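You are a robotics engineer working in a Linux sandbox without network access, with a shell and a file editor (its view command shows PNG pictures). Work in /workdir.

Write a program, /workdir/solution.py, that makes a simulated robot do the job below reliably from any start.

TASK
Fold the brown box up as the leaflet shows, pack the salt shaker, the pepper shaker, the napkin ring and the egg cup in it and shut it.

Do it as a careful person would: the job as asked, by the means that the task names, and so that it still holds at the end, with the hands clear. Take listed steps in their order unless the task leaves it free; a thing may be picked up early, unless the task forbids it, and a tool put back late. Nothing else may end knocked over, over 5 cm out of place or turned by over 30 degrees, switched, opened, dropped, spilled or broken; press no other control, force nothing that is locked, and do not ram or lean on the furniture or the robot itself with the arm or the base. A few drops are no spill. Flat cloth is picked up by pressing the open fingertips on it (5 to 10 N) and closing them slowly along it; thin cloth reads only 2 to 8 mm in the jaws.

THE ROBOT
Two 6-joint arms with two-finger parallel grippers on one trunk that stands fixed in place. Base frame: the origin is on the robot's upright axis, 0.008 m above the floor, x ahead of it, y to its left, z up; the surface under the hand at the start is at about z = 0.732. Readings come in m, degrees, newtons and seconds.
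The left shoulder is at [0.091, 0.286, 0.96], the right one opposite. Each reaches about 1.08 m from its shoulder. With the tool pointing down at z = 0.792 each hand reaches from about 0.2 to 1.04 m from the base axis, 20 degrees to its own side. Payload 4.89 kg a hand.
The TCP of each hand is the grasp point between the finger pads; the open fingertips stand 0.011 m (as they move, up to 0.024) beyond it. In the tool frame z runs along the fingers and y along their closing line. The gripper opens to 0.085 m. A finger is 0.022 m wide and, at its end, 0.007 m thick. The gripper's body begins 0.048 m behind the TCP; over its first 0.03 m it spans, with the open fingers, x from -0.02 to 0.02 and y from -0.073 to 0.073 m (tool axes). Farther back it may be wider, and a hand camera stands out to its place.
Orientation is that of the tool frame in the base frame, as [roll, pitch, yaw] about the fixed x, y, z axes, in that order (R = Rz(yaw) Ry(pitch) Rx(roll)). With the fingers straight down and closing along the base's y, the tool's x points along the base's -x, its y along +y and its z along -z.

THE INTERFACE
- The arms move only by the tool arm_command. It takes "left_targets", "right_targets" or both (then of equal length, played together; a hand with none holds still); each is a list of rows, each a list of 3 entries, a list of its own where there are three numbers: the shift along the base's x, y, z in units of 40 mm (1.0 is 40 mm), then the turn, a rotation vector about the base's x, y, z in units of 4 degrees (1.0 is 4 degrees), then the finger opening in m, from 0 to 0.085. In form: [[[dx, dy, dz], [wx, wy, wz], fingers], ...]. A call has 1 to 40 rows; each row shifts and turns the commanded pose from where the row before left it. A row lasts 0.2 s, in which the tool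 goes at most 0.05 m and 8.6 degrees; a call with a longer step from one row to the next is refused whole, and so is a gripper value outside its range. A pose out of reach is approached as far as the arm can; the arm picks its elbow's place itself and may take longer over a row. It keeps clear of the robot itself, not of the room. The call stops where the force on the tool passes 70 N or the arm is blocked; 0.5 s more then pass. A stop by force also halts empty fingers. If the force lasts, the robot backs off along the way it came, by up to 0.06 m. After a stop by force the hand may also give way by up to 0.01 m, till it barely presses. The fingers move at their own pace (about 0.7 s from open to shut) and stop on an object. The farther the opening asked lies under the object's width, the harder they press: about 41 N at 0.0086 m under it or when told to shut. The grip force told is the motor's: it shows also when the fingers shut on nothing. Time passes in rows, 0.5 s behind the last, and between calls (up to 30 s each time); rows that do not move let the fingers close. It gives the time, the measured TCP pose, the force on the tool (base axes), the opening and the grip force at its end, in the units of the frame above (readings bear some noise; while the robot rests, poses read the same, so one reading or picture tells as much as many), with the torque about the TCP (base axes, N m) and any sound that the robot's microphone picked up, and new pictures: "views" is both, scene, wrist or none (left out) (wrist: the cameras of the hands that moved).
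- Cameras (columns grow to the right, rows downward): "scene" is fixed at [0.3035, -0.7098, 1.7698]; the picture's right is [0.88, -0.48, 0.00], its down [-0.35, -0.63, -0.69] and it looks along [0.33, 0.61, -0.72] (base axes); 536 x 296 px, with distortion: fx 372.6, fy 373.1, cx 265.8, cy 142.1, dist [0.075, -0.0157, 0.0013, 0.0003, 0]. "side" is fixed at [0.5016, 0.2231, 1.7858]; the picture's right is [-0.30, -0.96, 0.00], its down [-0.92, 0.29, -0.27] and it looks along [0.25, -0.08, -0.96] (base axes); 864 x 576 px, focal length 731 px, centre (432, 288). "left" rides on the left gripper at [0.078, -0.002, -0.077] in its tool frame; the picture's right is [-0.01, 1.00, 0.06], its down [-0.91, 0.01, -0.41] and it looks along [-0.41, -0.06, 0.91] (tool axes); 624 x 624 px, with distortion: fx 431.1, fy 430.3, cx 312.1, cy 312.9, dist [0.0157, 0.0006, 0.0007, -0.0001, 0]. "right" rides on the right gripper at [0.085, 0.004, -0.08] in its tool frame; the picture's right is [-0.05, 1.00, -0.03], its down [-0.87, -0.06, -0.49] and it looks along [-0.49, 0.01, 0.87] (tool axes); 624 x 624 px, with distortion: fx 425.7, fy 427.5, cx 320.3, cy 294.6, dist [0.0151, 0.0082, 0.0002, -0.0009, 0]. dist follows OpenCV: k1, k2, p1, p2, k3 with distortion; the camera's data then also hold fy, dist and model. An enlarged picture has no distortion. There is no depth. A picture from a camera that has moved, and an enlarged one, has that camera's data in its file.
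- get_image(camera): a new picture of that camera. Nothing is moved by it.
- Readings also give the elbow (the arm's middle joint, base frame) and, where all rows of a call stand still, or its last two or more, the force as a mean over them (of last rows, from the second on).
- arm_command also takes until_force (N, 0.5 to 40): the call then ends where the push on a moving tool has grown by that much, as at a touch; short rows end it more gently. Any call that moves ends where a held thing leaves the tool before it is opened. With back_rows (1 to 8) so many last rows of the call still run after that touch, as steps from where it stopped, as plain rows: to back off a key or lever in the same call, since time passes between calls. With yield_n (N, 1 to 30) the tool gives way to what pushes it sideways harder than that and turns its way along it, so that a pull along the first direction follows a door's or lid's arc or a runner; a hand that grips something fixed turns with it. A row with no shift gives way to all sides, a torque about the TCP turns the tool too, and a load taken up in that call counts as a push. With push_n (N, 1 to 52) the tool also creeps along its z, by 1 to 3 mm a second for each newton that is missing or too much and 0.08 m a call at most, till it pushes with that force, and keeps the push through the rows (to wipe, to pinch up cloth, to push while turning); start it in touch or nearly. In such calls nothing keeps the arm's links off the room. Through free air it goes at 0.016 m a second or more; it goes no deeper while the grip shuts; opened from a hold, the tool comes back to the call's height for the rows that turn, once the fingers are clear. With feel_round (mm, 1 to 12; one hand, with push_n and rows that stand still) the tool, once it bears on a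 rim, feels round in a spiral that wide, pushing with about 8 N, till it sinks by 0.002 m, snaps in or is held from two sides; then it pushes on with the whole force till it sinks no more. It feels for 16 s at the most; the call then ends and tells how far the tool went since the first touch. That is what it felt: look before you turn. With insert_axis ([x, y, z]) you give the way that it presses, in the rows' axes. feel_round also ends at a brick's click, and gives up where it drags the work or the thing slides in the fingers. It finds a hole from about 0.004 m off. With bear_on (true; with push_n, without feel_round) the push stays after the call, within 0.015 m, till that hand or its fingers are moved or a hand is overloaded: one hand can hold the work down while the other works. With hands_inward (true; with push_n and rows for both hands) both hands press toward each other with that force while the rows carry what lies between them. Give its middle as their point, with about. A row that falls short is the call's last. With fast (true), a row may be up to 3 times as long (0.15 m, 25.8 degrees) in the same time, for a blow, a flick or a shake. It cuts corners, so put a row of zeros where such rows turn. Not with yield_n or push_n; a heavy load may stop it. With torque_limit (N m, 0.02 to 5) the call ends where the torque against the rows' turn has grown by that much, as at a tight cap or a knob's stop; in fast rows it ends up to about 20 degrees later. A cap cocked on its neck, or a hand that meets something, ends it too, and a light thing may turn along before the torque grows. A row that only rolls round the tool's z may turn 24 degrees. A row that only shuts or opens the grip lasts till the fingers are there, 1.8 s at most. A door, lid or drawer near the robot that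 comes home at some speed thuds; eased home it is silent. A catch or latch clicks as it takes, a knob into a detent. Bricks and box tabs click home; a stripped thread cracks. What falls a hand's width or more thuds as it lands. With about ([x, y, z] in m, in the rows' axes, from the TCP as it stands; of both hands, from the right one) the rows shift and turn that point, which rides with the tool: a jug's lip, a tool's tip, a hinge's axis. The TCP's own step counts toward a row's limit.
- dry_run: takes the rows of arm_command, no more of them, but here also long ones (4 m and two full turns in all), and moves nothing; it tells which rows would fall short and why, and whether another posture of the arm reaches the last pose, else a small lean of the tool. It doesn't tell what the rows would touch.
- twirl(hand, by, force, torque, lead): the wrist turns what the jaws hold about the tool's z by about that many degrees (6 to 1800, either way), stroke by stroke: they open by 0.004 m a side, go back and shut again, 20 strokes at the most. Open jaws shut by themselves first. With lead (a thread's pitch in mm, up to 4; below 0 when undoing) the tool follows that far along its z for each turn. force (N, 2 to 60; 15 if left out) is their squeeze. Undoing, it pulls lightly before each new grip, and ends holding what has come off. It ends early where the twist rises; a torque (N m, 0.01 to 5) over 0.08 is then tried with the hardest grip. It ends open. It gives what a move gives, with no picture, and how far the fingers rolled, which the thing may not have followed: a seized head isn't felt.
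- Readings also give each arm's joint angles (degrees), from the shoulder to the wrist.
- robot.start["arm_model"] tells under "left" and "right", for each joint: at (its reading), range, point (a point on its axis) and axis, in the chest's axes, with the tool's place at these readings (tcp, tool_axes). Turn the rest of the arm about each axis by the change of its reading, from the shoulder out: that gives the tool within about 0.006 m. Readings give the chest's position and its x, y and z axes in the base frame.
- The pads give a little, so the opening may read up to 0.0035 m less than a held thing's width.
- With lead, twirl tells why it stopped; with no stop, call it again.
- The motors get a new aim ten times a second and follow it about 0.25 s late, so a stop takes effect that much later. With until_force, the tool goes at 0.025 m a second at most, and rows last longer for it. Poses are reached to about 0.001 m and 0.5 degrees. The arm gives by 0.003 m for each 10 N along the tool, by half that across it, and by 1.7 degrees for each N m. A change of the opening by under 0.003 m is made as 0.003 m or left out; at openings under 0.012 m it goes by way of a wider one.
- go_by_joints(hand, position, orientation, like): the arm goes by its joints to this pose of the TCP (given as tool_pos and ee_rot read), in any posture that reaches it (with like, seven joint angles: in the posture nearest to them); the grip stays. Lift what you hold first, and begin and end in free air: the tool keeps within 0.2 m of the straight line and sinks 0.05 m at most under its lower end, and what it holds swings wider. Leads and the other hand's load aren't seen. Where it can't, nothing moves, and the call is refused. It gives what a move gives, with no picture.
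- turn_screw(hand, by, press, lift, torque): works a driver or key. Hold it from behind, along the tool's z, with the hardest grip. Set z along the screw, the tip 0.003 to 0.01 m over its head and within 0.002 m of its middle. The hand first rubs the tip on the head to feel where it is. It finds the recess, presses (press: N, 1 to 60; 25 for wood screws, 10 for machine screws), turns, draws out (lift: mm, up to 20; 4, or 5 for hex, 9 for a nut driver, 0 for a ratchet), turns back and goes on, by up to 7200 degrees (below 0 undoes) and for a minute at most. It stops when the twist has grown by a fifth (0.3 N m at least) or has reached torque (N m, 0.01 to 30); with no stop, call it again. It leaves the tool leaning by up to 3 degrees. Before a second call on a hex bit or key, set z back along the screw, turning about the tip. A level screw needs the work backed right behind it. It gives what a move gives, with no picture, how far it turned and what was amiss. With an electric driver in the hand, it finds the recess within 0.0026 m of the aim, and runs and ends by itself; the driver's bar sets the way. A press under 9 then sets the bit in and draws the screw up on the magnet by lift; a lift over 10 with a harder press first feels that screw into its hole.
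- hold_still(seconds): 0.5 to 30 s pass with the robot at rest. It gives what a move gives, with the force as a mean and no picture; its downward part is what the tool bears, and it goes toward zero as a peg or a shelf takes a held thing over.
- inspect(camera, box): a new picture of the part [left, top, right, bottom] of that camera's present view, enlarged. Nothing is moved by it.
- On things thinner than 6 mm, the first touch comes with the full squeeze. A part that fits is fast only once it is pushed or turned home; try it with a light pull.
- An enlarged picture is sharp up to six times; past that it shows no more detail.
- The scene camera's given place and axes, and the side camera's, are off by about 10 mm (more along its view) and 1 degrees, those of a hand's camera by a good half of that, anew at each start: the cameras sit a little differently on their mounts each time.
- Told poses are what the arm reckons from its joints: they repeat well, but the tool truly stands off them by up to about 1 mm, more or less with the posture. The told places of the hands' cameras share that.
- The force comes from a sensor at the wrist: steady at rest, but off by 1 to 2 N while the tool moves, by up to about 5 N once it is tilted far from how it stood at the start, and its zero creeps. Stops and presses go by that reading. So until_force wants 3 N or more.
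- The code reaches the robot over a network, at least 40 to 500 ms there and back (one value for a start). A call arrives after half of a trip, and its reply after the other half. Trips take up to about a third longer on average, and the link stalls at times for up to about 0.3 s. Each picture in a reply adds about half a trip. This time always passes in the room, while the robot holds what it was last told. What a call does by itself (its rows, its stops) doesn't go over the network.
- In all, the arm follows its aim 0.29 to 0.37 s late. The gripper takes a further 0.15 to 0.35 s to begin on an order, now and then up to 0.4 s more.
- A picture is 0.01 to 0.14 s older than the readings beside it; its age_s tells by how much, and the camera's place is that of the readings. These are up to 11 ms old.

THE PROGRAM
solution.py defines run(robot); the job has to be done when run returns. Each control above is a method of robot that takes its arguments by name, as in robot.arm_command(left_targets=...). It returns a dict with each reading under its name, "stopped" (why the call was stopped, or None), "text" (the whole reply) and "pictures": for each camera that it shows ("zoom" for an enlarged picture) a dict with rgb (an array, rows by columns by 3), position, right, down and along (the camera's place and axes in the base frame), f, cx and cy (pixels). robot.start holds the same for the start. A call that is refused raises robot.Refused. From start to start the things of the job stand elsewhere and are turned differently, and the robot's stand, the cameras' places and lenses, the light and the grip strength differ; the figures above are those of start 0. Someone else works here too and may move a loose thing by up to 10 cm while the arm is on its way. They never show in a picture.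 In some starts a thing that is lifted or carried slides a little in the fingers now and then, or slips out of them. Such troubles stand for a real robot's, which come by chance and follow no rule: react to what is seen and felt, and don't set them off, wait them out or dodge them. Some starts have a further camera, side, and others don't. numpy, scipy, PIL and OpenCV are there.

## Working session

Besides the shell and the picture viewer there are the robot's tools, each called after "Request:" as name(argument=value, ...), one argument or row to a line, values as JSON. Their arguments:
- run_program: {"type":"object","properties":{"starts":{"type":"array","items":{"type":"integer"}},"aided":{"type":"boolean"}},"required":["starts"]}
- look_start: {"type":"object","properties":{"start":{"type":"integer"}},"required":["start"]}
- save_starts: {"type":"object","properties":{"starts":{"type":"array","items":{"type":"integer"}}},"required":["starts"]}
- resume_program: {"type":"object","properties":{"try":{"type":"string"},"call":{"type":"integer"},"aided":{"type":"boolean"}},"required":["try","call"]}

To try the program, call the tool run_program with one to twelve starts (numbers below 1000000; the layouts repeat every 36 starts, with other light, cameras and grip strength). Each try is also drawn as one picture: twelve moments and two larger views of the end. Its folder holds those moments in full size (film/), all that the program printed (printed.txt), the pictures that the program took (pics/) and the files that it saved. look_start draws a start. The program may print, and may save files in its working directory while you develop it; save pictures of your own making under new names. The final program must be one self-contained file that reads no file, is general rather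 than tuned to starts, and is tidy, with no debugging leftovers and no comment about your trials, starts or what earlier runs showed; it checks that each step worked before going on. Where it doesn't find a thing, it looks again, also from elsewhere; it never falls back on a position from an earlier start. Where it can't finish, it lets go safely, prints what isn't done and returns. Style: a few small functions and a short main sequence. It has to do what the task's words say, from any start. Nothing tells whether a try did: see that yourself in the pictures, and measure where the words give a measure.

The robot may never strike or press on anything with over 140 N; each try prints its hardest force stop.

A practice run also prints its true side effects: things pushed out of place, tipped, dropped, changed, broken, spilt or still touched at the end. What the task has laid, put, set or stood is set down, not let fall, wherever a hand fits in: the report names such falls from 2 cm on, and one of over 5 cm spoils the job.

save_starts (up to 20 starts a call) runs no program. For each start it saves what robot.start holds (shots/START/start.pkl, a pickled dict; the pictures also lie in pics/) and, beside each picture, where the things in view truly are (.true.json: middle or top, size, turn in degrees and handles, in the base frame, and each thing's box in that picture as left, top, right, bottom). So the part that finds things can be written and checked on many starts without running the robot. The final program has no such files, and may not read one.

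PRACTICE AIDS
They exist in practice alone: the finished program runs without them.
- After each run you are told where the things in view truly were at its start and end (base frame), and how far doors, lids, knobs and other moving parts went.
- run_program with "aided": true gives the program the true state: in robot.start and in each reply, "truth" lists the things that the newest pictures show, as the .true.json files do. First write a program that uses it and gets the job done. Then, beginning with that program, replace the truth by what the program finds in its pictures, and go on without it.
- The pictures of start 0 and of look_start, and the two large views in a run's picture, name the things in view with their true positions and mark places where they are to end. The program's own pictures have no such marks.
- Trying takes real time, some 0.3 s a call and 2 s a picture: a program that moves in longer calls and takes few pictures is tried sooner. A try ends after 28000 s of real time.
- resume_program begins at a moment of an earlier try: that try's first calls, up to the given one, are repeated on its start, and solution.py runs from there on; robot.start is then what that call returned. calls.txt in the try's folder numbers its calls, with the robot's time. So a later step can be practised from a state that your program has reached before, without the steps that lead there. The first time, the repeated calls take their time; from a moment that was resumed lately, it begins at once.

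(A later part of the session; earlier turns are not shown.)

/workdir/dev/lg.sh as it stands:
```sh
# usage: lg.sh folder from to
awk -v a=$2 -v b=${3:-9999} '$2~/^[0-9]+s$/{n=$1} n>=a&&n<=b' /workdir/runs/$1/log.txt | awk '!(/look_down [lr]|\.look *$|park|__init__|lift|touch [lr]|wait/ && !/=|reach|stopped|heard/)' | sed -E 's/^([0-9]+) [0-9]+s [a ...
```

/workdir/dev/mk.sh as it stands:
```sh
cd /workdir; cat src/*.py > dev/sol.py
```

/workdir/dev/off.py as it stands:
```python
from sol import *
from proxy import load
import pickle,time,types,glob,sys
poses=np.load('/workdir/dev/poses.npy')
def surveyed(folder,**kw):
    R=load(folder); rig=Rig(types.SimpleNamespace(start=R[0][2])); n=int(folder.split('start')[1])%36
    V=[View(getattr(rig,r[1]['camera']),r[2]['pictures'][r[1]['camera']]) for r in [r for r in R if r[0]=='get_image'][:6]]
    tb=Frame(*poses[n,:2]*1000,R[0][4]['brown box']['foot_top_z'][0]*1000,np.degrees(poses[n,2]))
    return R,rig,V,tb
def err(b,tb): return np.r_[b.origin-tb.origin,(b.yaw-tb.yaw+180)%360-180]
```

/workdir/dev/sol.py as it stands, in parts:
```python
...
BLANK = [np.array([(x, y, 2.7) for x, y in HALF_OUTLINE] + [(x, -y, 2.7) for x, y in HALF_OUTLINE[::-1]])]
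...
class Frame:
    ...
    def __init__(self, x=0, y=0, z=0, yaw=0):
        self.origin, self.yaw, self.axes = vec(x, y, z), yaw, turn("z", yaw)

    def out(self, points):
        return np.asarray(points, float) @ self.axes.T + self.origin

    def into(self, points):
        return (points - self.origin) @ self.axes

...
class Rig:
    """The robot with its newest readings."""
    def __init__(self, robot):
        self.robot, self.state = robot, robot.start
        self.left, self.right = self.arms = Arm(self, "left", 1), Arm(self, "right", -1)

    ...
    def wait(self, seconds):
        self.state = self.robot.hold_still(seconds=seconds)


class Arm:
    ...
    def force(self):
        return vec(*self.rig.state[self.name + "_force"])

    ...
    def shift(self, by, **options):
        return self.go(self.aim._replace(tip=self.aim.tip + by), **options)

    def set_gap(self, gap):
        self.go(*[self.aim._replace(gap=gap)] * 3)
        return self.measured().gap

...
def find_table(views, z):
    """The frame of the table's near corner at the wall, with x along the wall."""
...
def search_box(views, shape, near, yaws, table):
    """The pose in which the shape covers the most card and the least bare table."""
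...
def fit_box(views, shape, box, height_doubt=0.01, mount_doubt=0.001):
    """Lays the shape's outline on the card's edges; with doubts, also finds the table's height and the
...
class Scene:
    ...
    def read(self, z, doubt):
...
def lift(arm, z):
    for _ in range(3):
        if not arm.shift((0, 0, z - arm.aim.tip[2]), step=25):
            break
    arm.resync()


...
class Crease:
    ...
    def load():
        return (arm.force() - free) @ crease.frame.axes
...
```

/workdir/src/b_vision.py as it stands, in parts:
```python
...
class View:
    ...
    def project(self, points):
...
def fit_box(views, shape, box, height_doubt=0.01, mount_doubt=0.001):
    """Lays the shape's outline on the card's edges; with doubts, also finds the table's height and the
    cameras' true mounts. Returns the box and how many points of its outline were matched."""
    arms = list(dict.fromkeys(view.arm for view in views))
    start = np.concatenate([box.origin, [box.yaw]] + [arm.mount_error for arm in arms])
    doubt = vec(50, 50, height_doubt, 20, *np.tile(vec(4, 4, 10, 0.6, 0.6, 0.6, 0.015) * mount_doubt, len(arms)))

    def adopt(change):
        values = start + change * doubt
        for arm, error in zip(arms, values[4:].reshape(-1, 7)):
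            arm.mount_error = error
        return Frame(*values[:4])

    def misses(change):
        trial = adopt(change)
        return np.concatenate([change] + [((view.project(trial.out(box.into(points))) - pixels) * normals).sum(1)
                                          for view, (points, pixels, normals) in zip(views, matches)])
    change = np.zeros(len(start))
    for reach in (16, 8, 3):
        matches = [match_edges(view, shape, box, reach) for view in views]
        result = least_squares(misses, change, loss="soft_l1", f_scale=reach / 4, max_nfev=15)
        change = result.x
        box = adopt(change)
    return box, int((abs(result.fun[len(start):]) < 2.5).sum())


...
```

```bash
cd /workdir && cat runs/034_start9/log.txt | cut -c1-220; ls runs/034_start9 runs/034_start9/pics | head -40; nproc
```

```text
0 0s  brown=610,53,748,149,0 salt=474,343,767,-99,0 pepper=706,452,767,112,0 napkin=592,304,761,31,0 egg=665,333,768,60,0 
1 0s __init__.look 
2 0s __init__.look 
3 3s __init__ l 420,190,1120.1 w85 F0,0,-0 r 420,-190,1120.4 w85 F1,-0,-0 
4 0s __init__.look 
5 0s __init__.look 
6 8s __init__ l 480,190,1120.3 w85 F-0,0,0 r 481,-190,1120.1 w85 F-0,0,-0 
7 0s __init__.look 
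8 0s __init__.look 
9 11s __init__ l 720,130,1119.7 w85 F0,-0,-0 r 720,-130,1119.8 w85 F-0,-0,0 box=897,-22,880,-96,0 
10 0s __init__.look 
11 0s __init__.look 
12 16s __init__ l 600,170,1120.1 w85 F0,0,1 r 600,-170,1120.3 w85 F1,-1,0 
13 0s __init__.look 
14 0s __init__.look 
15 22s lay_out.feel_height l 610,54,766.5 w0 F-0,0,-0 r 500,-246,867.1 w0 F-0,-0,0 
16 24s feel_height.touch l 611,54,749.7 w0 F-2,0,5 stopped in row 4 (left hand): the force on the tool passed its limit at 106 N (the readings are from after the 
17 25s feel_height.touch l 611,54,749.8 w0 F0,-0,0 touch
18 26s feel_height.lift l 611,54,766.4 w0 F-0,-0,-0 
Traceback (most recent call last):
  File "/workdir/dev/proxy.py", line 35, in run
    try: main(p)
         ~~~~^^^
  File "/workdir/dev/sol.py", line 1047, in run
    step(rig, scene)
    ~~~~^^^^^^^^^^^^
  File "/workdir/dev/sol.py", line 544, in lay_out
    scene.read(feel_height(rig, scene, 38), 0.01)
    ~~~~~~~~~~^^^^^^^^^^^^^^^^^^^^^^^^^^^^^^^^^^^
  File "/workdir/dev/sol.py", line 390, in read
    raise Failed("the flat box is not to be seen")
sol.Failed: the flat box is not to be seen
runs/034_start9:
calls.txt
film
film.png
log.txt
pics
printed.txt
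replies.pkl
solution.py

runs/034_start9/pics:
000_left.json
000_left.png
000_right.json
000_right.png
000_scene.json
000_scene.png
000_side.json
000_side.png
001_left.json
001_left.png
002_right.json
002_right.png
004_left.json
004_left.png
005_right.json
005_right.png
008_left.json
008_left.png
009_right.json
009_right.png
011_left.json
011_left.png
012_right.json
012_right.png
015_left.json
015_left.png
016_right.json
016_right.png
2
```

```bash
cd /workdir && grep -n "roll_front\|lock_tabs" runs/034_start21/log.txt | cut -c1-200 | head -60; echo; grep -n "roll_front\|lock_tabs" runs/034_start6/log.txt | cut -c1-200 | head -60
```

```text
171:157 355s fold_tray.roll_front_wall l 774,35,772.3 w0 F-0,-0,1 
172:158 356s fold_tray.roll_front_wall l 774,35,737.5 w0 F1,-0,1 
173:159 361s fold_tray.roll_front_wall l 654,26,814.8 w40 F2,-1,3 iw=40 wt=22 fw=79 rfe=88 
174:160 364s fold_tray.roll_front_wall l 641,25,789.9 w40 F0,-2,4 wt=26 iw=72 fw=84 lfe=88 
175:161 368s fold_tray.roll_front_wall l 641,25,766.6 w24 F-21,3,32 wt=35 iw=112 fw=89 rfe=90 ls=85 
176:162 370s lock_tabs.lift r 518,-43,796.3 w0 F-0,0,0 brown=570,6,734,94,0 wt=45 iw=114 lfe=90 rs=86 
177:163 373s fold_tray.lock_tabs r 650,-54,819.2 w0 F-1,-0,0 brown=567,7,734,94,0 wt=55 iw=120 rs=88 ls=88 
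178:164 375s fold_tray.lock_tabs r 650,-51,797.9 w0 F-1,-1,1 
179:165 376s fold_tray.lock_tabs r 650,-50,795.0 w0 F-1,-0,1 
180:166 377s fold_tray.lock_tabs r 650,-50,794.6 w0 F-1,-0,7 
181:167 378s fold_tray.lock_tabs r 651,-50,794.7 w0 F-3,-1,14 
182:168 380s fold_tray.lock_tabs r 651,-50,794.5 w0 F-5,-1,20 wt=57 iw=118 
183:169 381s fold_tray.lock_tabs r 651,-50,793.6 w0 F-5,-1,23 wt=66 iw=110 
184:170 382s fold_tray.lock_tabs r 651,-50,793.2 w0 F-7,-1,29 wt=70 iw=106 
185:171 384s fold_tray.lock_tabs r 651,-50,793.1 w0 F-7,-2,35 
186:172 385s fold_tray.lock_tabs r 652,-50,792.7 w0 F-9,-2,41 
187:173 386s fold_tray.lock_tabs r 652,-50,792.5 w0 F-10,-2,47 
188:174 387s fold_tray.lock_tabs r 652,-50,792.6 w0 F-10,-3,54 
189:175 389s lock_tabs.lift r 650,-50,833.8 w0 F-1,-0,-0 wt=68 iw=109 
198:    lock_tabs(right, box)
200:  File "/workdir/dev/sol.py", line 733, in lock_tabs

161:148 334s fold_tray.roll_front_wall l 767,-22,785.9 w0 F-0,0,0 
162:149 335s fold_tray.roll_front_wall l 767,-22,750.4 w0 F-0,0,0 
163:150 340s fold_tray.roll_front_wall l 646,-18,828.3 w40 F1,0,3 iw=46 wt=19 fw=78 lfe=87 
164:151 342s fold_tray.roll_front_wall l 633,-17,802.8 w40 F0,0,4 wt=21 iw=81 fw=82 rfe=88 
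165:152 346s fold_tray.roll_front_wall l 632,-19,774.3 w28 F-20,2,18 brown=557,-30,749,87,0 wt=31 iw=115 fw=89 rfe=90 ls=85 lfe=90 
166:153 348s lock_tabs.lift r 505,-74,810.6 w0 F1,0,0 brown=563,-31,749,88,0 wt=42 iw=118 rs=86 
167:154 351s fold_tray.lock_tabs r 634,-98,832.6 w0 F0,0,0 brown=559,-30,749,88,0 wt=54 iw=121 ls=88 rs=88 
168:155 352s fold_tray.lock_tabs r 633,-95,811.6 w0 F0,-0,0 
169:156 353s fold_tray.lock_tabs r 633,-95,809.9 w0 F0,0,3 
170:157 355s fold_tray.lock_tabs r 633,-95,808.6 w0 F-4,-1,9 wt=56 
171:158 356s fold_tray.lock_tabs r 633,-95,807.9 w0 F-2,0,14 
172:159 357s fold_tray.lock_tabs r 633,-95,807.2 w0 F-3,0,18 wt=61 iw=116 
173:160 358s fold_tray.lock_tabs r 632,-95,805.9 w0 F-5,-0,21 wt=70 iw=109 
174:161 360s fold_tray.lock_tabs r 633,-95,805.5 w0 F-6,-0,28 
175:162 361s fold_tray.lock_tabs r 632,-95,801.1 w0 F-10,-2,27 brown=558,-35,750,91,1 wt=81 iw=100 bw=-2 heard: click, click 
176:163 362s fold_tray.lock_tabs r 633,-95,801.1 w0 F-11,-2,32 
177:164 364s fold_tray.lock_tabs r 632,-95,800.2 w0 F-11,-3,37 wt=87 iw=93 
178:165 365s lock_tabs.lift r 633,-95,847.4 w0 F0,-0,0 brown=557,-33,749,90,0 wt=90 iw=90 bw=0 
```

```bash
cd /workdir/dev && sed -i 's/\[:6\]\]/[:10]]/' off.py && cat > t9.py <<'E'
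from off import *
R,rig,V,tb=surveyed('/workdir/runs/034_start9')
print(tb.origin,tb.yaw)
table=find_table(V,740); print(table.origin,table.yaw)
box=search_box(V,BLANK,table,range(-180,180,4),table); print(box.origin,box.yaw)
b,m=fit_box(V,BLANK,box,height_doubt=10,mount_doubt=1); print(b.origin,b.yaw,m,[a.mount_error for a in rig.arms])
print([a.table_colour for a in rig.arms])
ims=[]
for v in V:
    im=v.picture['rgb'][...,::-1].copy()
    m=im.copy(); m[v.masks['table']]=(0,255,0); m[v.masks['card']]=(0,0,255)
    ims.append(cv2.resize(np.vstack([im,m]),(200,400)))
cv2.imwrite('a.png',np.vstack([np.hstack(ims[:5]),np.hstack(ims[5:])]))
E
python3 t9.py
```

```text
[609.7  53.  747. ] 58.998994940038166
[246.2 579.1 740. ] -3.5
[610.  50. 740.] 60
[609.5  53.9 613.7] 59.182389848559936 1759 [array([  -1.9,   48.5, -117.9,    0. ,    0. ,    0.5,   -0. ]), array([  -9.2,   58.7, -125.4,    0. ,    0.5,   -0.2,   -0. ])]
[array([-0.3, -0.3,  4.9], dtype=float32), array([-0.3, -0.3,  4.9], dtype=float32)]
```

View /workdir/dev/a.png

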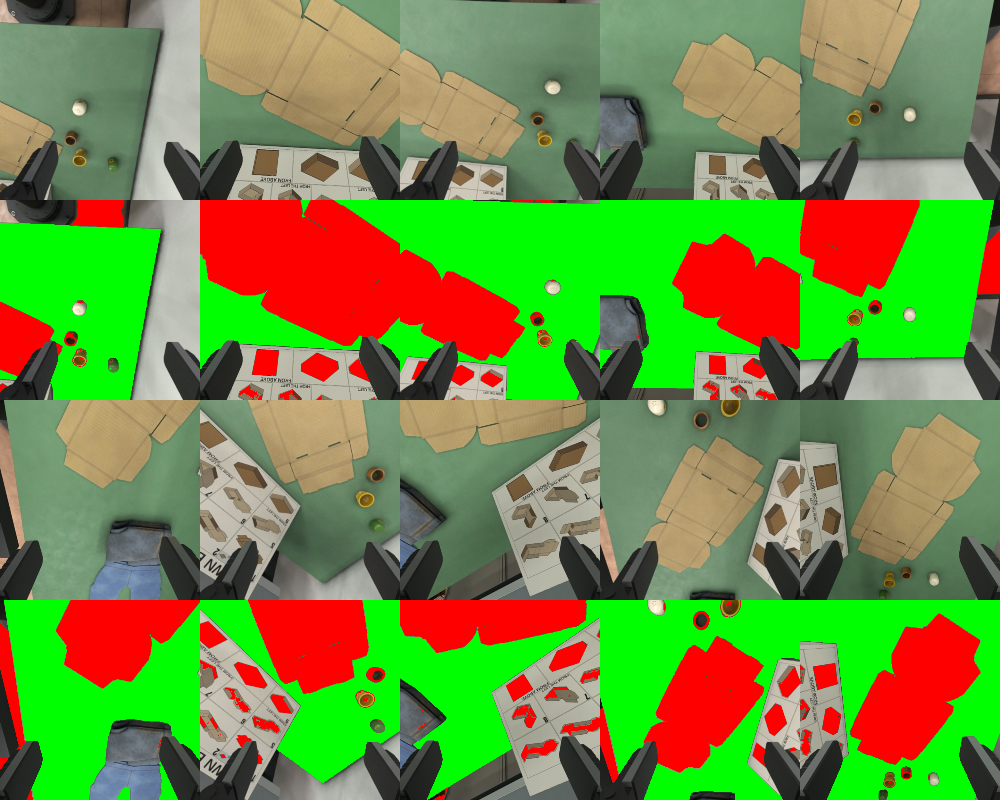

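```bash
cd /workdir && python3 - <<'E'
import re
p='src/b_vision.py'; s=open(p).read()
s=s.replace('''        trial = adopt(change)
        return np.concatenate([change] + [((view.project(trial.out(box.into(points))) - pixels) * normals).sum(1)
                                          for view, (points, pixels, normals) in zip(views, matches)])
''','''        trial = adopt(change)
        off = np.concatenate([((view.project(trial.out(box.into(points))) - pixels) * normals).sum(1)
                              for view, (points, pixels, normals) in zip(views, matches)])
        return np.concatenate([change, off / (1 + (4 * off / reach) ** 2) ** 0.25])
''')
s=s.replace('least_squares(misses, change, loss="soft_l1", f_scale=reach / 4, max_nfev=15)','least_squares(misses, change, max_nfev=15)')
s=s.replace("(abs(result.fun[len(start):]) < 2.5)","(abs(result.fun[len(start):]) < 1.35)")
open(p,'w').write(s)
E
sh dev/mk.sh; cd dev; cat > t9.py <<'E'
from off import *
for f in ['034_start9','034_start6','034_start21','033_start6']:
    R,rig,V,tb=surveyed('/workdir/runs/'+f)
    t=time.time()
    table=find_table(V,740)
    box=search_box(V,BLANK,table,range(-180,180,4),table)
    b,m=fit_box(V,BLANK,box,height_doubt=10,mount_doubt=1); print(err(b,tb),m,[a.mount_error*([1]*6+[100]) for a in rig.arms],time.time()-t)
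E
python3 t9.py; cd ..; grep -l click runs/*/printed.txt runs/*/log.txt; grep -B8 -A3 click runs/022_start4/printed.txt | cut -c1-200 | head -40
```

```text
[-0.1  0.7 -8.8  0.2] 1739 [array([ 3.1,  0.6, -6.2,  0.1,  0.1,  0.4, -0.1]), array([ -6. ,   5.1, -13.1,   0. ,   0.6,  -0.2,  -0.4])] 0.962522029876709
[-1.1  0.  -0.8  0.2] 1668 [array([-3.7,  5. , -0.4, -0.2,  0.1,  0.1, -0.8]), array([-4.7,  2.8,  4.3, -0.4, -0.2, -0.3, -0.6])] 0.8866856098175049
[-0.3 -0.9  5.6 -0. ] 1629 [array([ 6. , -0.3, 12.7,  0.1,  0.7,  0.6, -1.5]), array([-2.1, -0. ,  6.2,  0.5,  0.1,  1. ,  0.2])] 0.9396615028381348
[-1.1  0.1 -2.4  0.2] 1664 [array([-3.6,  5.7, -1.3, -0.2,  0.1,  0.1, -0.9]), array([-4.7,  3.5,  2.7, -0.4, -0.2, -0.3, -0.5])] 0.8529341220855713
runs/022_start4/printed.txt
runs/034_start21/printed.txt
runs/034_start21/log.txt
runs/034_start6/log.txt
0.0097 5.0
229 above r [ 81.4 -62.2  64.5] F[-0.1  0.3  0. ] l [83.1 14.5 21.8] F[-0.9  0.2  2.4] fw=90 iw=113 lbe=-16 ls=88 rbe=-13 rfe=90 rs=88 wt=67 box -1,1,2 90 
230 push 9.2 r [ 81.5 -62.6  62. ] F[-0.4  0.6  3.2] l [83.1 14.5 21.8] F[-0.9  0.4  2.2]  box -1,1,2 90 
231 push 9.2 r [ 81.5 -62.7  61.8] F[-1.8  0.2  8.3] l [83.1 14.5 21.8] F[-0.2  0.1  1.6]  box -1,1,2 90 
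233 push 9.7 r [ 81.8 -62.7  61.6] F[-3.   0.  14.8] l [83.3 14.5 21.8] F[0.6 0.1 1.5]  box -1,1,2 91 
234 push 9.7 r [ 82.2 -62.5  61.3] F[-4.6 -0.3 20.5] l [83.5 14.5 21.8] F[1.9 0.1 0.7] bw=-1 iw=110 wt=70 box -1,1,3 91 1
235 push 9.7 r [ 82.4 -62.2  60.1] F[-5.1 -1.9 24.1] l [83.5 14.6 21.7] F[2.6 0.1 0.6] iw=105 ls=89 rs=89 wt=75 box -1,1,3 91 1
   > heard: click, click
237 push 9.7 r [ 82.5 -62.1  59.7] F[-6.  -2.  29.3] l [83.5 14.8 21.6] F[ 3.1 -0.   0.1] iw=100 wt=80 box -1,0,3 91 1
238 push 9.7 r [ 82.6 -62.1  59.6] F[-7.4 -2.3 36.1] l [83.5 14.9 21.6] F[ 4.   0.1 -0.2]  box 0,0,3 91 1
239 push 9.7 r [ 82.5 -62.2  59.7] F[-7.1 -1.  42.2] l [83.6 14.9 21.6] F[4.5 1.  0.2]  box 0,0,3 91 1
```

```bash
cd /workdir && cat dev/xl.py | head -80; sed -n 160,168p runs/034_start21/calls.txt | cut -c1-200; python3 - <<'E'
import pickle
R=pickle.load(open('/workdir/runs/034_start21/replies.pkl','rb'))
for k,v in R[170][4].items(): print(k,v)
E
```

```text
import numpy as np, cv2, pickle
from scipy.spatial.transform import Rotation as Rot
np.set_printoptions(precision=1,suppress=True,linewidth=200)
def rot(axis,deg):
    a={'x':(1,0,0),'y':(0,1,0),'z':(0,0,1)}[axis] if isinstance(axis,str) else axis
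    return Rot.from_rotvec(np.radians(deg)*np.array(a,float)/np.linalg.norm(a)).as_matrix()
DOWN=np.diag([1.,-1,-1])
def ori(cam,lean=0,toward=0):
    """camera side heading, lean of the hand toward heading"""
    t=np.radians(toward)
    return rot((-np.sin(t),np.cos(t),0),lean)@rot('z',cam)@DOWN
def ext(w): return 11+np.sqrt(57.5**2-(w/2-5.7)**2)-44
class X:
    def __init__(s,robot):
        s.r=robot; s.last=robot.start; s.T={}; s.upd(robot.start); s.n=0
        s.w={h:s.last[h+'_width']*1000 for h in('left','right')}
        s.w={h:0 if w<1.5 else min(w,85) for h,w in s.w.items()}
        s.O=np.zeros(3); s.B=np.eye(3); s.shots=[]; s.c={}
    def cmd(s,h): return s.c.get(h) or (s.tip(h),s.tcp(h)[1],s.w[h])
    def by(s,h,d,**kw): return s.go(**{h:[(s.cmd(h)[0]+d,)]},**kw)
    def upd(s,r):
        s.last=r
        s.fresh={t['name']:t for t in r.get('truth') or []}
        s.T.update(s.fresh)
    def frame(s,x,y,z,a): s.O=np.array([x,y,z])*1000; s.B=rot('z',a); s.c={}
    def tcp(s,h):
        return s.B.T@(np.array(s.last[h+'_tool_pos'])*1000-s.O), s.B.T@Rot.from_euler('xyz',s.last[h+'_ee_rot'],degrees=True).as_matrix()
    def tip(s,h):
        p,R=s.tcp(h); return p+R[:,2]*ext(s.w[h])
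    def force(s,h): return s.B.T@np.array(s.last[h+'_force'])
    def go(s,left=None,right=None,step=40,turn=8,**kw):
        P={h:v for h,v in(('left',left),('right',right)) if v}
        cur={h:s.cmd(h) for h in P}
        rows={h:[] for h in P}
        for k in range(max(map(len,P.values()))):
            nx={}
            for h in P:
                t=P[h][min(k,len(P[h])-1)]
                nx[h]=tuple(cur[h][i] if i>=len(t) or t[i] is None else (np.array(t[i],float) if i<2 else t[i]) for i in range(3))
            n=1
            for h in P:
                a=np.degrees(Rot.from_matrix(nx[h][1]@cur[h][1].T).magnitude())
                n=max(n,int(np.ceil(np.linalg.norm(nx[h][0]-cur[h][0])/step-1e-6)),int(np.ceil(a/turn-1e-6)),int(np.ceil(abs(nx[h][2]-cur[h][2])/25)))
            for h in P:
                rv=Rot.from_matrix(nx[h][1]@cur[h][1].T).as_rotvec()
                def at(f):
                    R=Rot.from_rotvec(rv*f).as_matrix()@cur[h][1]; w=cur[h][2]+(nx[h][2]-cur[h][2])*f
                    return cur[h][0]+(nx[h][0]-cur[h][0])*f-R[:,2]*ext(w)
                for i in range(n):
                    rows[h].append([(s.B@(at((i+1)/n)-at(i/n))/40).tolist(),(s.B@np.degrees(rv)/n/4).tolist(),nx[h][2]/1000])
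                cur[h]=nx[h]
        N=len(next(iter(rows.values())))
        for i in range(0,N,40):
            r=s.r.arm_command(**{h+'_targets':rows[h][i:i+40] for h in P},**kw); s.upd(r)
            if r['stopped']: break
        for h in P: s.w[h]=cur[h][2]; s.c[h]=None if r['stopped'] or 'push_n' in kw or 'yield_n' in kw else cur[h]
        extra=[l for l in r['text'].split('\n') if not l.startswith(('time_s','left_','right_','chest','left joints','right joints')) and 'changed by as much' not in l]
        if extra: print('   >',' | '.join(extra)[:260])
        return r
    def angles(s,names=None):
        A={''.join(w[0] for w in n.split()[2:]):round(t['now']) for n,t in sorted(s.fresh.items()) if 'now' in t}
        old=s.__dict__.setdefault('A',{}); out=' '.join('%s=%d'%(k,v) for k,v in A.items() if old.get(k,0)!=v); old.update(A); return out
    def rep(s,tag,*hs):
        b=s.T['brown box']
        print('%.0f'%s.last['time_s'],tag,*['%s %s F%s'%(h[0],s.tip(h),s.force(h)) for h in hs],s.angles(),'box','%.0f,%.0f,%.0f'%tuple(s.B.T@(np.array(b['centre'])*1000-s.O)),int(b['yaw']),b['tilt'] or '')
    def snap(s,tag='',cam='side',at=(0,0,30),size=420):
        c=s.cams[cam]; d=(s.O+s.B@np.array(at,float))/1000-c['position']; z=d@c['along']
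        u,v=c['f']*(d@c['right'])/z+c['cx'],c['f']*(d@c['down'])/z+c['cy']; H,W=c['rgb'].shape[:2]
        a=size/2000*c['f']/z; b=a*H/W
        r=s.r.inspect(camera=cam,box=[int(max(0,u-a)),int(max(0,v-b)),int(min(W,u+a)),int(min(H,v+b))])
        s.keep(r['pictures']['zoom']['rgb'],tag)
        s.fresh={t['name']:t for t in r.get('truth') or []}; s.T.update(s.fresh)
    def wrist(s,h,tag=''):
        r=s.r.get_image(camera=h); s.keep(r['pictures'][h]['rgb'],tag)
        s.fresh={t['name']:t for t in r.get('truth') or []}; s.T.update(s.fresh)
    def keep(s,im,tag):
        k=min(480/im.shape[1],340/im.shape[0]); im=cv2.resize(im,None,fx=k,fy=k,interpolation=cv2.INTER_AREA)
        t=np.zeros((340,480,3),np.uint8); t[:im.shape[0],:im.shape[1]]=np.clip(im*1.25,0,255)
        cv2.putText(t,tag,(5,20),0,.6,(255,255,0),2); s.shots.append(t)
        L=s.shots+[t*0]*(-len(s.shots)%3)
160 363.6 s arm_command
161 368.2 s arm_command
162 369.6 s arm_command
163 373.1 s arm_command
164 374.6 s arm_command
165 375.8 s arm_command
166 377.1 s arm_command
167 378.4 s arm_command
168 379.7 s arm_command
brown box {'name': 'brown box', 'centre': [0.567, 0.007, 0.735], 'size': [0.183, 0.173, 0.003], 'yaw': 94.0, 'tilt': 0, 'foot_top_z': [0.733, 0.737]}
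salt shaker {'name': 'salt shaker', 'centre': [0.623, 0.464, 0.754], 'size': [0.044, 0.042, 0.042], 'yaw': 22.0, 'tilt': 0, 'foot_top_z': [0.733, 0.774]}
brown box inside {'name': 'brown box inside', 'top': [0.565, 0.006, 0.736], 'size': [0.156, 0.136], 'yaw': 94.0}
pepper shaker {'name': 'pepper shaker', 'centre': [0.912, 0.434, 0.754], 'size': [0.044, 0.042, 0.042], 'yaw': -87.0, 'tilt': 0, 'foot_top_z': [0.733, 0.774]}
napkin ring {'name': 'napkin ring', 'centre': [0.761, 0.539, 0.747], 'size': [0.044, 0.042, 0.028], 'yaw': 179.0, 'tilt': 0, 'foot_top_z': [0.733, 0.761]}
egg cup {'name': 'egg cup', 'centre': [0.769, 0.467, 0.752], 'size': [0.045, 0.043, 0.038], 'yaw': 148.0, 'tilt': 0, 'foot_top_z': [0.733, 0.771]}
brown box right back ear {'name': 'brown box right back ear', 'centre': [0.45, 0.103, 0.762], 'handles': [[0.429, 0.11, 0.758]], 'moves': 'turns', 'axis': [0.01, 0.03, 1.0], 'pivot': [0.478, 0.093, 0.763], 'now': -24.2, 'shut_open': [90.0, 0.0]}
brown box right side {'name': 'brown box right side', 'centre': [0.561, 0.099, 0.762], 'moves': 'turns', 'axis': [1.0, 0.07, -0.01], 'pivot': [0.56, 0.098, 0.735], 'now': 88.3, 'shut_open': [90.0, 0.0]}
brown box right lid wing {'name': 'brown box right lid wing', 'centre': [0.332, 0.096, 0.734], 'handles': [[0.318, 0.112, 0.734]], 'moves': 'turns', 'axis': [1.0, 0.08, 0.0], 'pivot': [0.337, 0.076, 0.734], 'now': 0.0, 'shut_open': [90.0, 0.0]}
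brown box back wall {'name': 'brown box back wall', 'centre': [0.454, -0.002, 0.735], 'moves': 'turns', 'axis': [-0.07, 1.0, 0.0], 'pivot': [0.481, 0.0, 0.736], 'now': -0.9, 'shut_open': [90.0, 0.0]}
brown box right front ear {'name': 'brown box right front ear', 'centre': [0.646, 0.075, 0.762], 'handles': [[0.648, 0.053, 0.758]], 'moves': 'turns', 'axis': [-0.01, -0.03, -1.0], 'pivot': [0.644, 0.105, 0.761], 'now': 89.6, 'shut_open': [90.0, 0.0]}
brown box inner wall {'name': 'brown box inner wall', 'centre': [0.646, 0.012, 0.764], 'handles': [[0.644, 0.012, 0.745]], 'moves': 'turns', 'axis': [0.07, -1.0, 0.0], 'pivot': [0.648, 0.012, 0.79], 'now': 106.5, 'shut_open': [90.0, 0.0]}
brown box lid {'name': 'brown box lid', 'centre': [0.344, -0.011, 0.734], 'moves': 'turns', 'axis': [-0.08, 1.0, 0.0], 'pivot': [0.425, -0.004, 0.734], 'now': -0.0, 'shut_open': [90.0, 0.0]}
brown box wall top {'name': 'brown box wall top', 'centre': [0.651, 0.013, 0.788], 'moves': 'turns', 'axis': [0.07, -1.0, 0.0], 'pivot': [0.654, 0.013, 0.787], 'now': 69.8, 'shut_open': [90.0, 0.0]}
brown box front wall {'name': 'brown box front wall', 'centre': [0.654, 0.013, 0.761], 'moves': 'turns', 'axis': [0.07, -1.0, 0.0], 'pivot': [0.653, 0.013, 0.734], 'now': 89.7, 'shut_open': [90.0, 0.0]}
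brown box left front ear {'name': 'brown box left front ear', 'centre': [0.655, -0.05, 0.762], 'handles': [[0.653, -0.027, 0.752]], 'moves': 'turns', 'axis': [0.01, -0.03, 1.0], 'pivot': [0.657, -0.079, 0.761], 'now': 89.6, 'shut_open': [90.0, 0.0]}
brown box left side {'name': 'brown box left side', 'centre': [0.574, -0.085, 0.762], 'moves': 'turns', 'axis': [-1.0, -0.07, 0.01], 'pivot': [0.574, -0.085, 0.735], 'now': 88.3, 'shut_open': [90.0, 0.0]}
brown box left back ear {'name': 'brown box left back ear', 'centre': [0.463, -0.101, 0.762], 'handles': [[0.442, -0.108, 0.752]], 'moves': 'turns', 'axis': [-0.01, 0.03, -1.0], 'pivot': [0.491, -0.092, 0.763], 'now': -15.1, 'shut_open': [90.0, 0.0]}
box leaflet {'name': 'box leaflet', 'centre': [0.991, 0.163, 0.865], 'size': [0.42, 0.193, 0.265], 'yaw': -82.0, 'tilt': 0, 'foot_top_z': [0.733, 0.998]}
brown box left lid wing {'name': 'brown box left lid wing', 'centre': [0.349, -0.118, 0.734], 'handles': [[0.338, -0.135, 0.734]], 'moves': 'turns', 'axis': [-1.0, -0.08, 0.0], 'pivot': [0.351, -0.097, 0.734], 'now': 0.0, 'shut_open': [90.0, 0.0]}
brown box lid flap {'name': 'brown box lid flap', 'centre': [0.241, -0.019, 0.734], 'handles': [[0.226, -0.02, 0.734]], 'moves': 'turns', 'axis': [-0.08, 1.0, 0.0], 'pivot': [0.263, -0.017, 0.734], 'now': 0.0, 'shut_open': [90.0, 0.0]}
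```

```bash
cd /workdir && python3 - <<'E'
import pickle
for f,a in(('034_start21',159),('034_start6',150)):
    R=pickle.load(open(f'/workdir/runs/{f}/replies.pkl','rb'))
    for i in range(a,a+17):
        r=R[i][2]; T=R[i][4]
        print(i,r['left_width'],r['left_gripper_force'],r['left_force'],r['left_moment'],r['left_ee_rot'],[T['brown box '+k]['now'] for k in('front wall','wall top','inner wall')])
E
sh dev/lg.sh 034_start21 0 160 | cut -c1-170
```

```text
159 0.0399 0.0 [1.7, -1.2, 3.2] [0.03, 0.18, 0.02] [-169.9, 0.1, 93.9] [78.9, 21.7, 39.8]
160 0.0403 1.0 [0.2, -2.0, 4.1] [0.12, 0.12, 0.0] [-169.8, 0.1, 93.9] [84.1, 26.5, 72.4]
161 0.0241 20.7 [-21.4, 3.1, 31.5] [0.16, 0.88, 0.03] [-178.5, -0.2, 93.7] [89.2, 34.7, 111.6]
162 0.0188 16.6 [-2.4, -0.5, 19.1] [0.07, 0.06, 0.02] [180.0, -0.1, 93.7] [89.5, 44.9, 114.4]
163 0.0116 3.7 [1.5, -0.8, 6.7] [0.06, 0.11, 0.01] [179.8, 0.1, 93.9] [90.4, 55.3, 119.8]
164 0.0116 3.8 [1.7, -1.0, 6.2] [0.09, 0.1, 0.0] [179.8, 0.1, 93.9] [90.4, 55.3, 119.8]
165 0.0116 4.0 [1.5, -1.0, 6.5] [0.08, 0.1, 0.0] [179.8, 0.1, 93.9] [90.3, 55.3, 119.8]
166 0.0116 3.4 [2.0, -1.4, 6.0] [0.11, 0.1, 0.0] [179.8, 0.1, 93.9] [90.3, 55.3, 119.8]
167 0.0116 3.3 [2.4, -1.3, 5.6] [0.08, 0.07, 0.0] [179.7, 0.1, 93.9] [90.3, 55.7, 119.5]
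168 0.0116 3.5 [3.3, -1.4, 4.9] [0.08, 0.03, 0.01] [179.7, 0.1, 93.9] [90.2, 57.3, 118.0]
169 0.0112 3.1 [4.4, -1.5, 3.5] [0.08, 0.05, 0.02] [179.7, 0.1, 93.9] [89.8, 66.1, 110.2]
170 0.0116 4.1 [5.2, -1.4, 3.3] [0.1, 0.1, 0.04] [179.8, 0.1, 93.9] [89.7, 69.8, 106.5]
171 0.0116 3.8 [5.7, -1.2, 3.2] [0.03, 0.1, 0.04] [179.7, 0.1, 94.0] [89.7, 69.9, 106.4]
172 0.0116 3.9 [6.3, -1.2, 3.0] [0.11, 0.12, 0.05] [179.7, 0.1, 94.0] [89.6, 70.0, 106.3]
173 0.0116 3.6 [6.7, -1.2, 2.4] [0.12, 0.09, 0.06] [179.7, 0.1, 94.0] [89.6, 70.1, 106.2]
174 0.0116 4.1 [7.3, -1.1, 2.1] [0.06, 0.11, 0.07] [179.7, 0.1, 94.0] [89.6, 70.2, 106.1]
175 0.0112 2.6 [1.6, -0.9, 4.3] [0.15, 0.1, 0.02] [179.9, 0.1, 93.9] [89.8, 68.5, 108.8]
150 0.0404 0.5 [1.3, 0.2, 2.8] [-0.02, 0.17, 0.04] [-169.9, -0.4, 88.3] [77.6, 18.7, 45.8]
151 0.0404 0.6 [0.0, 0.2, 3.5] [-0.01, 0.07, 0.05] [-169.8, -0.4, 88.2] [81.9, 20.6, 81.4]
152 0.0281 39.5 [-20.2, 1.8, 18.4] [0.07, 0.33, -0.22] [-179.3, -0.2, 87.6] [89.4, 31.4, 115.1]
153 0.0196 33.8 [3.3, -0.5, 10.0] [0.04, 0.0, 0.0] [179.7, -0.1, 87.9] [89.6, 42.5, 117.6]
154 0.0115 7.7 [2.8, 0.1, 7.2] [-0.02, -0.13, 0.01] [179.7, -0.2, 88.0] [90.4, 53.7, 121.2]
155 0.0112 6.2 [2.4, 0.1, 7.6] [-0.01, -0.07, 0.02] [179.7, -0.2, 88.0] [90.4, 54.8, 120.8]
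156 0.0112 6.0 [2.8, 0.1, 7.2] [-0.02, -0.06, 0.02] [179.7, -0.2, 88.0] [90.4, 55.2, 120.5]
157 0.0112 5.4 [3.6, -0.4, 6.7] [-0.01, -0.1, 0.02] [179.7, -0.2, 88.0] [90.4, 55.7, 120.1]
158 0.0108 4.8 [4.0, -0.2, 5.9] [-0.02, -0.09, 0.03] [179.6, -0.2, 88.0] [90.4, 56.7, 119.6]
159 0.0108 4.4 [4.8, -0.3, 4.6] [-0.06, -0.09, 0.03] [179.6, -0.2, 88.0] [90.2, 60.9, 116.2]
160 0.0103 3.3 [4.7, -0.3, 4.1] [-0.07, -0.11, 0.06] [179.7, -0.2, 88.1] [89.8, 69.5, 108.8]
161 0.0103 3.8 [5.5, -0.5, 3.4] [-0.07, -0.04, 0.07] [179.7, -0.2, 88.1] [89.8, 69.6, 108.7]
162 0.0108 5.7 [6.5, -0.8, 1.9] [0.05, 0.08, 0.14] [179.8, -0.2, 88.2] [89.6, 80.8, 99.6]
163 0.0108 5.6 [6.5, 0.6, 4.1] [-0.05, 0.08, 0.13] [179.7, -0.1, 88.4] [89.6, 81.1, 99.3]
164 0.0108 5.3 [6.6, 0.8, 3.7] [-0.09, 0.05, 0.16] [179.7, -0.1, 88.4] [89.6, 87.3, 93.2]
165 0.0103 2.8 [0.7, 0.5, 3.1] [0.02, 0.03, 0.1] [179.8, -0.2, 88.3] [89.5, 90.0, 90.5]
166 0.0103 2.6 [0.5, 0.0, 2.2] [-0.03, 0.08, 0.1] [179.9, -0.2, 88.3] [89.5, 90.0, 90.5]
0 0s  brown=599,188,734,-128,0 salt=623,464,754,22,0 pepper=912,434,754,-87,0 napkin=761,539,747,179,0 egg=769,467,752,148,0 
9 11s __init__ l 720,130,1119.7 w85 F0,0,0 r 720,-130,1119.6 w85 F0,0,0 box=991,163,865,-82,0 
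15 feel_height l 599,188,894.9 w0 F0,-1,0 r 499,-114,995.1 w0 F0,0,0 
at [598.5 186.3 733.3] 141.7398660402559 48 [590.3 182.7 733.3] 102.73986604025589
22 drag l 500,340,826.5 w0 F0,0,0 r 820,-53,826.9 w0 F0,0,0 
27 drag l 610,363,736.3 w0 F-5,-1,12 r 614,-143,734.9 w0 F3,1,7 brown=602,181,734,-163,0 
28 drag l 611,363,822.7 w0 F0,-1,0 r 612,-143,822.2 w0 F0,0,0 
at [601.8 179.9 733.3] 107.07536598643557 36 [571.1 117.8 733.3] 68.07536598643557
32 drag l 495,327,826.9 w0 F1,-1,0 r 745,-113,826.4 w0 F0,0,0 
37 drag l 578,308,736.1 w0 F-2,3,12 r 510,-195,735.3 w0 F4,2,9 brown=578,131,734,164,0 
38 drag l 580,301,736.1 w0 F-2,4,12 r 498,-199,734.9 w0 F4,2,9 brown=575,125,734,162,0 
39 drag l 579,300,823.0 w0 F1,0,0 r 496,-200,821.6 w0 F0,0,0 
at [574.8 123.1 733.3] 72.19732661679382 25 [544.1  43.1 733.3] 33.197326616793816
43 drag l 570,306,826.5 w0 F0,0,0 r 605,-134,826.4 w0 F0,0,0 
48 drag l 655,188,736.4 w0 F-2,4,10 r 409,-176,735.2 w0 F3,-2,10 brown=556,46,734,127,0 
49 drag l 655,187,823.6 w0 F0,-1,1 r 406,-176,821.6 w0 F0,0,-1 
at [555.6  44.7 733.3] 37.1482250609975 13 [560.6   1.5 733.3] 1.1482250609974969
53 drag l 656,195,826.2 w0 F0,0,1 r 538,-115,826.2 w0 F0,0,0 
58 drag l 731,65,736.6 w0 F-3,3,9 r 455,-117,735.1 w0 F4,-1,8 brown=564,6,734,94,0 
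59 drag l 731,65,823.1 w0 F0,-1,-1 r 452,-117,821.7 w0 F0,0,0 
at [563.5   5.5 733.3] 4.475449585081477 2 [563.7   1.7 733.3] 1.4754495850814768
63 feel_height l 563,4,886.7 w0 F0,0,0 r 499,-295,986.3 w0 F0,0,0 
cal [564.    5.3 733.3] 3.997738881264182 [ 2.4  2.4 -0.7  0.2  0.3  0.8  0.2] [-2.7  2.4  2.   0.6  0.   1.5 -0.2]
79 166s fold_tray l 550,204,863.1 w0 F0,0,0 r 577,-195,862.6 w0 F-1,0,0 
80 hold r 566,-40,841.3 w0 F0,0,0 
83 hold r 567,-40,739.3 w0 F0,0,25 
84 prise l 554,140,827.5 w46 F0,0,1 
85 prise l 554,140,741.5 w46 F0,0,0 
86 prise l 554,140,737.5 w46 F-2,-1,5 
87 prise l 554,140,737.5 w46 F0,0,2 
88 prise l 554,130,737.7 w46 F-1,1,2 
89 prise l 555,128,737.6 w46 F1,1,2 
90 prise l 555,126,737.2 w46 F-1,4,3 
91 prise l 555,125,737.5 w48 F0,8,2 
edge -1.015854763025807 0.9758854854470003
92 prise l 556,113,769.2 w48 F-1,13,5 rs=37 
93 prise l 555,129,751.6 w45 F0,0,0 rs=14 
94 swing l 555,138,744.6 w35 F0,0,1 
95 swing l 561,45,760.5 w37 F-2,9,13 rs=147 rfe=-29 rbe=-29 
96 wait l 561,44,758.4 w36 F-1,6,8 r 566,-40,739.4 w0 F0,-2,39 rs=151 rfe=-47 rbe=-47 
97 swing l 558,83,780.5 w35 F0,-1,1 rs=90 rfe=-24 rbe=-24 
98 swing l 558,91,830.6 w35 F0,0,0 
swing 9.25526876973327
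102 hold l 561,50,840.7 w0 F0,0,1 
105 hold l 561,50,740.9 w0 F0,1,27 
108 prise r 574,-130,826.5 w45 F0,0,0 
109 prise r 573,-130,741.3 w45 F0,0,0 
110 prise r 574,-130,736.2 w45 F0,0,4 
111 prise r 574,-129,736.2 w45 F0,-2,4 
112 prise r 574,-120,736.2 w45 F0,-2,2 
113 prise r 573,-118,736.1 w46 F0,-3,4 
114 prise r 573,-115,736.4 w45 F0,-2,2 
115 prise r 573,-114,736.2 w46 F2,-7,2 
edge -1.668124355181952 -0.19156948232053272
116 prise r 572,-103,768.0 w48 F-2,-13,3 ls=37 
117 prise r 573,-119,751.2 w45 F0,0,0 ls=14 
118 swing r 574,-127,744.7 w35 F0,0,0 
119 swing r 568,-34,761.4 w37 F-2,-8,14 ls=144 lfe=-20 lbe=-20 
120 wait l 561,51,740.8 w0 F-2,3,40 r 568,-33,759.6 w36 F-1,-5,11 ls=148 lfe=-32 lbe=-32 
121 swing r 570,-72,781.6 w35 F0,1,0 ls=88 lbe=-15 lfe=-15 
122 swing r 571,-80,831.4 w35 F0,0,0 
swing 12.002499739637571
124 fold_ear r 678,-120,817.1 w0 F-1,0,0 
125 fold_ear r 678,-120,747.6 w0 F0,0,1 
126 fold_ear r 626,-46,757.2 w0 F1,1,0 lfe=144 ls=84 
128 fold_ear r 672,-41,755.3 w0 F-1,0,0 lfe=86 ls=82 
ear 0.0 1.0
133 hold r 522,-42,841.0 w0 F0,0,1 
136 hold r 522,-43,739.3 w0 F2,0,28 
139 fold_ear l 660,144,817.0 w0 F0,0,0 
140 fold_ear l 660,145,747.2 w0 F0,-1,2 
141 fold_ear l 617,65,756.8 w0 F1,-1,0 rfe=144 rs=86 
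143 fold_ear l 664,67,755.2 w0 F0,-1,0 rfe=85 rs=84 
ear 0.0 1.0
148 prise l 750,33,827.4 w45 F0,0,0 
149 prise l 750,33,742.6 w45 F0,0,0 
150 prise l 750,33,737.8 w46 F0,0,4 
151 prise l 750,33,737.9 w46 F0,0,2 
152 prise l 740,32,737.8 w46 F1,-1,2 
153 prise l 738,32,737.8 w46 F2,0,3 
154 prise l 737,32,737.6 w47 F7,-1,3 
edge 1.2293943119861623 1.3314019415081706
155 prise l 704,30,787.1 w48 F6,1,8 iw=44 wt=23 
156 prise l 737,32,760.7 w45 F-1,0,0 iw=17 wt=6 
157 roll_front_wall l 774,35,772.3 w0 F0,0,1 
158 roll_front_wall l 774,35,737.5 w0 F1,0,1 
159 roll_front_wall l 654,26,814.8 w40 F2,-1,3 iw=40 wt=22 fw=79 rfe=88 
160 roll_front_wall l 641,25,789.9 w40 F0,-2,4 wt=26 iw=72 fw=84 lfe=88 
```

```bash
cd /workdir && python3 - <<'E'
p='dev/proxy.py'; s=open(p).read()
s=s.replace('''    def __init__(s,r):
        s.r=r; s.start=r.start; s.Refused=r.Refused; s.n=0; s.f=open('log.txt','w'); s.A={}; s.T={}; s.R=[]; s.note(r.start,'start',{})''',
'''    def __init__(s,r,old=()):
        s.old=old; s.r=r; s.start=old[0][2] if old else r.start; s.Refused=r.Refused; s.n=0; s.f=open('log.txt','w'); s.A={}; s.T={}; s.R=[]; s.note(s.start,'start',{})''')
s=s.replace('''            r=getattr(s.r,name)(**kw); s.note(r,name,kw); return r''',
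'''            if s.n<len(s.old):
                assert s.old[s.n][0]==name,(s.n,name); r=s.old[s.n][2]
            else: r=getattr(s.r,name)(**kw)
            s.note(r,name,kw); return r''')
s=s.replace("def wrap(main):","def wrap(main,folder=None,n=0):").replace("p=Proxy(robot);","p=Proxy(robot,load('/workdir/runs/'+folder)[:n+1] if folder else ());")
s=s.replace("{k:{a:b for a,b in v.items() if a!='rgb'} for","{k:{a:b for a,b in v.items() if a!='rgb'} for")
s=s.replace('''        for p,f in zip(P[::-1],F[c][::-1]): p['rgb']=cv2.imread(f)[...,::-1]''','''        for p,f in zip([p for p in P if 'file' not in p][::-1],F[c][::-1]): p['file']=f
        for p in P: p['rgb']=cv2.imread(p['file'])[...,::-1]''')
open(p,'w').write(s)
E
python3 - <<'E'
import pickle
R=pickle.load(open('/workdir/runs/034_start21/replies.pkl','rb'))
print(R[1][2]['pictures']['left'].keys())
E
cat > /workdir/solution.py <<'E'
import sys; sys.path.insert(0,'/workdir/dev')
import sol
from sol import *
from proxy import wrap
def main(robot):
    rig=Rig(robot); l,r=rig.arms
    l.aim=l.aim._replace(gap=10); r.aim=r.aim._replace(gap=0)
    for gap in (8,5,0):
        l.set_gap(gap); rig.wait(1); print(gap,rig.state['left_width'],rig.state['left_gripper_force'])
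        z=r.aim.tip[2]; clicked=False
        for _ in range(10):
            r.shift((0,0,-3),step=1.5); clicked|='click' in rig.state['text']
            if r.force()[2]>(35 if clicked else 45): break
        lift(r,z)
        if clicked: break
run=wrap(main)
E
```

```text
dict_keys(['position', 'right', 'down', 'along', 'f', 'cx', 'cy', 'fy', 'dist', 'model', 'age_s'])
```

Request:
resume_program(
  try="034_start21",
  call=164,
  aided=true,
)

```text
start 21: the program ran to its end; ended at 390 s after 11 calls; force stops 0; side effects: order box front is still touched; order box inner is still touched; picture: runs/035_start21/film.png
truly, at the start (base frame, m): brown box middle [0.599, 0.188, 0.734], turned -128.0 degrees; salt shaker middle [0.623, 0.464, 0.754], turned 22.0 degrees; brown box inside top [0.6, 0.187, 0.736], turned -128.0 degrees; pepper shaker middle [0.912, 0.434, 0.754], turned -87.0 degrees; napkin ring middle [0.761, 0.539, 0.747], turned 179.0 degrees; egg cup middle [0.769, 0.467, 0.752], turned 148.0 degrees; brown box right back ear middle [0.614, 0.026, 0.734], turned to 0.0 degrees (shut 90.0, open 0.0); brown box right side middle [0.526, 0.095, 0.734], turned to 0.0 degrees (shut 90.0, open 0.0); brown box right lid wing middle [0.709, -0.036, 0.734], turned to 0.0 degrees (shut 90.0, open 0.0); brown box back wall middle [0.688, 0.118, 0.734], turned to -0.0 degrees (shut 90.0, open 0.0); brown box right front ear middle [0.438, 0.165, 0.734], turned to -0.0 degrees (shut 90.0, open 0.0); brown box inner wall middle [0.464, 0.295, 0.734], turned to -0.0 degrees (shut 90.0, open 0.0); brown box lid middle [0.773, 0.051, 0.734], turned to 0.0 degrees (shut 90.0, open 0.0); brown box wall top middle [0.487, 0.277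, 0.734], turned to -0.0 degrees (shut 90.0, open 0.0); brown box front wall middle [0.51, 0.258, 0.734], turned to -0.0 degrees (shut 90.0, open 0.0); brown box left front ear middle [0.584, 0.35, 0.734], turned to -0.0 degrees (shut 90.0, open 0.0)
truly, at the end (base frame, m): brown box middle [0.565, 0.006, 0.734], turned 95.0 degrees; salt shaker middle [0.623, 0.464, 0.754], turned 22.0 degrees; brown box inside top [0.564, 0.006, 0.736], turned 95.0 degrees; pepper shaker middle [0.912, 0.434, 0.754], turned -87.0 degrees; napkin ring middle [0.761, 0.539, 0.747], turned 179.0 degrees; egg cup middle [0.769, 0.467, 0.752], turned 148.0 degrees; brown box wall top middle [0.648, 0.013, 0.788], turned to 84.4 degrees (shut 90.0, open 0.0); brown box inner wall middle [0.645, 0.013, 0.762], turned to 96.0 degrees (shut 90.0, open 0.0); brown box front wall middle [0.652, 0.013, 0.761], turned to 89.6 degrees (shut 90.0, open 0.0); brown box right front ear middle [0.643, 0.075, 0.761], turned to 89.6 degrees (shut 90.0, open 0.0); brown box left front ear middle [0.653, -0.05, 0.761], turned to 89.6 degrees (shut 90.0, open 0.0); brown box left side middle [0.573, -0.085, 0.761], turned to 88.9 degrees (shut 90.0, open 0.0); brown box right side middle [0.558, 0.098, 0.761], turned to 88.9 degrees (shut 90.0, open 0.0); brown box back wall middle [0.452, -0.003, 0.734], turned to 0.2 degrees (shut 90.0, open 0.0); brown box left back ear middle [0.462, -0.102, 0.761], turned to -15.1 degrees (shut 90.0, open 0.0); brown box right back ear middle [0.447, 0.101, 0.76], turned to -24.2 degrees (shut 90.0, open 0.0)
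truly, parts that move: brown box right back ear turns from 90 (shut) to 0 (open) degrees: 0 at the start, -47.1 to 0 on the way, -24.2 at the end; brown box right side turns from 90 (shut) to 0 (open) degrees: 0 at the start, 0 to 151.4 on the way, 88.9 at the end; brown box right lid wing turns from 90 (shut) to 0 (open) degrees: 0 at the start, 0 to 0 on the way, 0 at the end; brown box back wall turns from 90 (shut) to 0 (open) degrees: -0 at the start, -1.8 to 0.2 on the way, 0.2 at the end; brown box right front ear turns from 90 (shut) to 0 (open) degrees: -0 at the start, -47.1 to 144.4 on the way, 89.6 at the end; brown box inner wall turns from 90 (shut) to 0 (open) degrees: -0 at the start, -0 to 120.5 on the way, 96 at the end; brown box lid turns from 90 (shut) to 0 (open) degrees: 0 at the start, 0 to 0 on the way, -0 at the end; brown box wall top turns from 90 (shut) to 0 (open) degrees: -0 at the start, -0.1 to 84.4 on the way, 84.4 at the end
```

```bash
cd /workdir && cut -c1-170 runs/035_start21/log.txt
```

```text
0 375s  brown=567,7,734,94,0 salt=623,464,754,22,0 pepper=912,434,754,-87,0 napkin=761,539,747,179,0 egg=769,467,752,148,0 wt=55 iw=120 fw=90 rfe=90 lfe=90 ls=88 rs=88 lb
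1 376s set_gap l 648,26,754.6 w10 F1,-1,5 wt=57 
2 378s wait l 649,26,754.4 w10 F1,-1,4 r 650,-50,797.8 w0 F-0,-0,0 
8 0.0099 6.4
3 379s  r 650,-50,795.1 w0 F-1,-0,0 
4 381s  r 650,-50,794.6 w0 F-2,-0,6 wt=59 
5 382s  r 651,-50,794.3 w0 F-3,-1,13 
6 384s  r 651,-50,794.2 w0 F-4,-1,18 wt=61 iw=118 
7 385s  r 651,-50,793.2 w0 F-6,-1,22 wt=71 iw=109 
8 386s  r 650,-50,791.2 w0 F-10,-2,27 brown=566,6,736,95,1 wt=80 iw=100 bw=-2 heard: click, click 
9 388s  r 650,-50,790.9 w0 F-10,-2,31 
10 389s  r 650,-50,790.2 w0 F-11,-3,37 wt=83 iw=97 
11 390s lift r 650,-50,797.1 w0 F-0,-0,-0 brown=565,6,734,95,0 bw=0 
```

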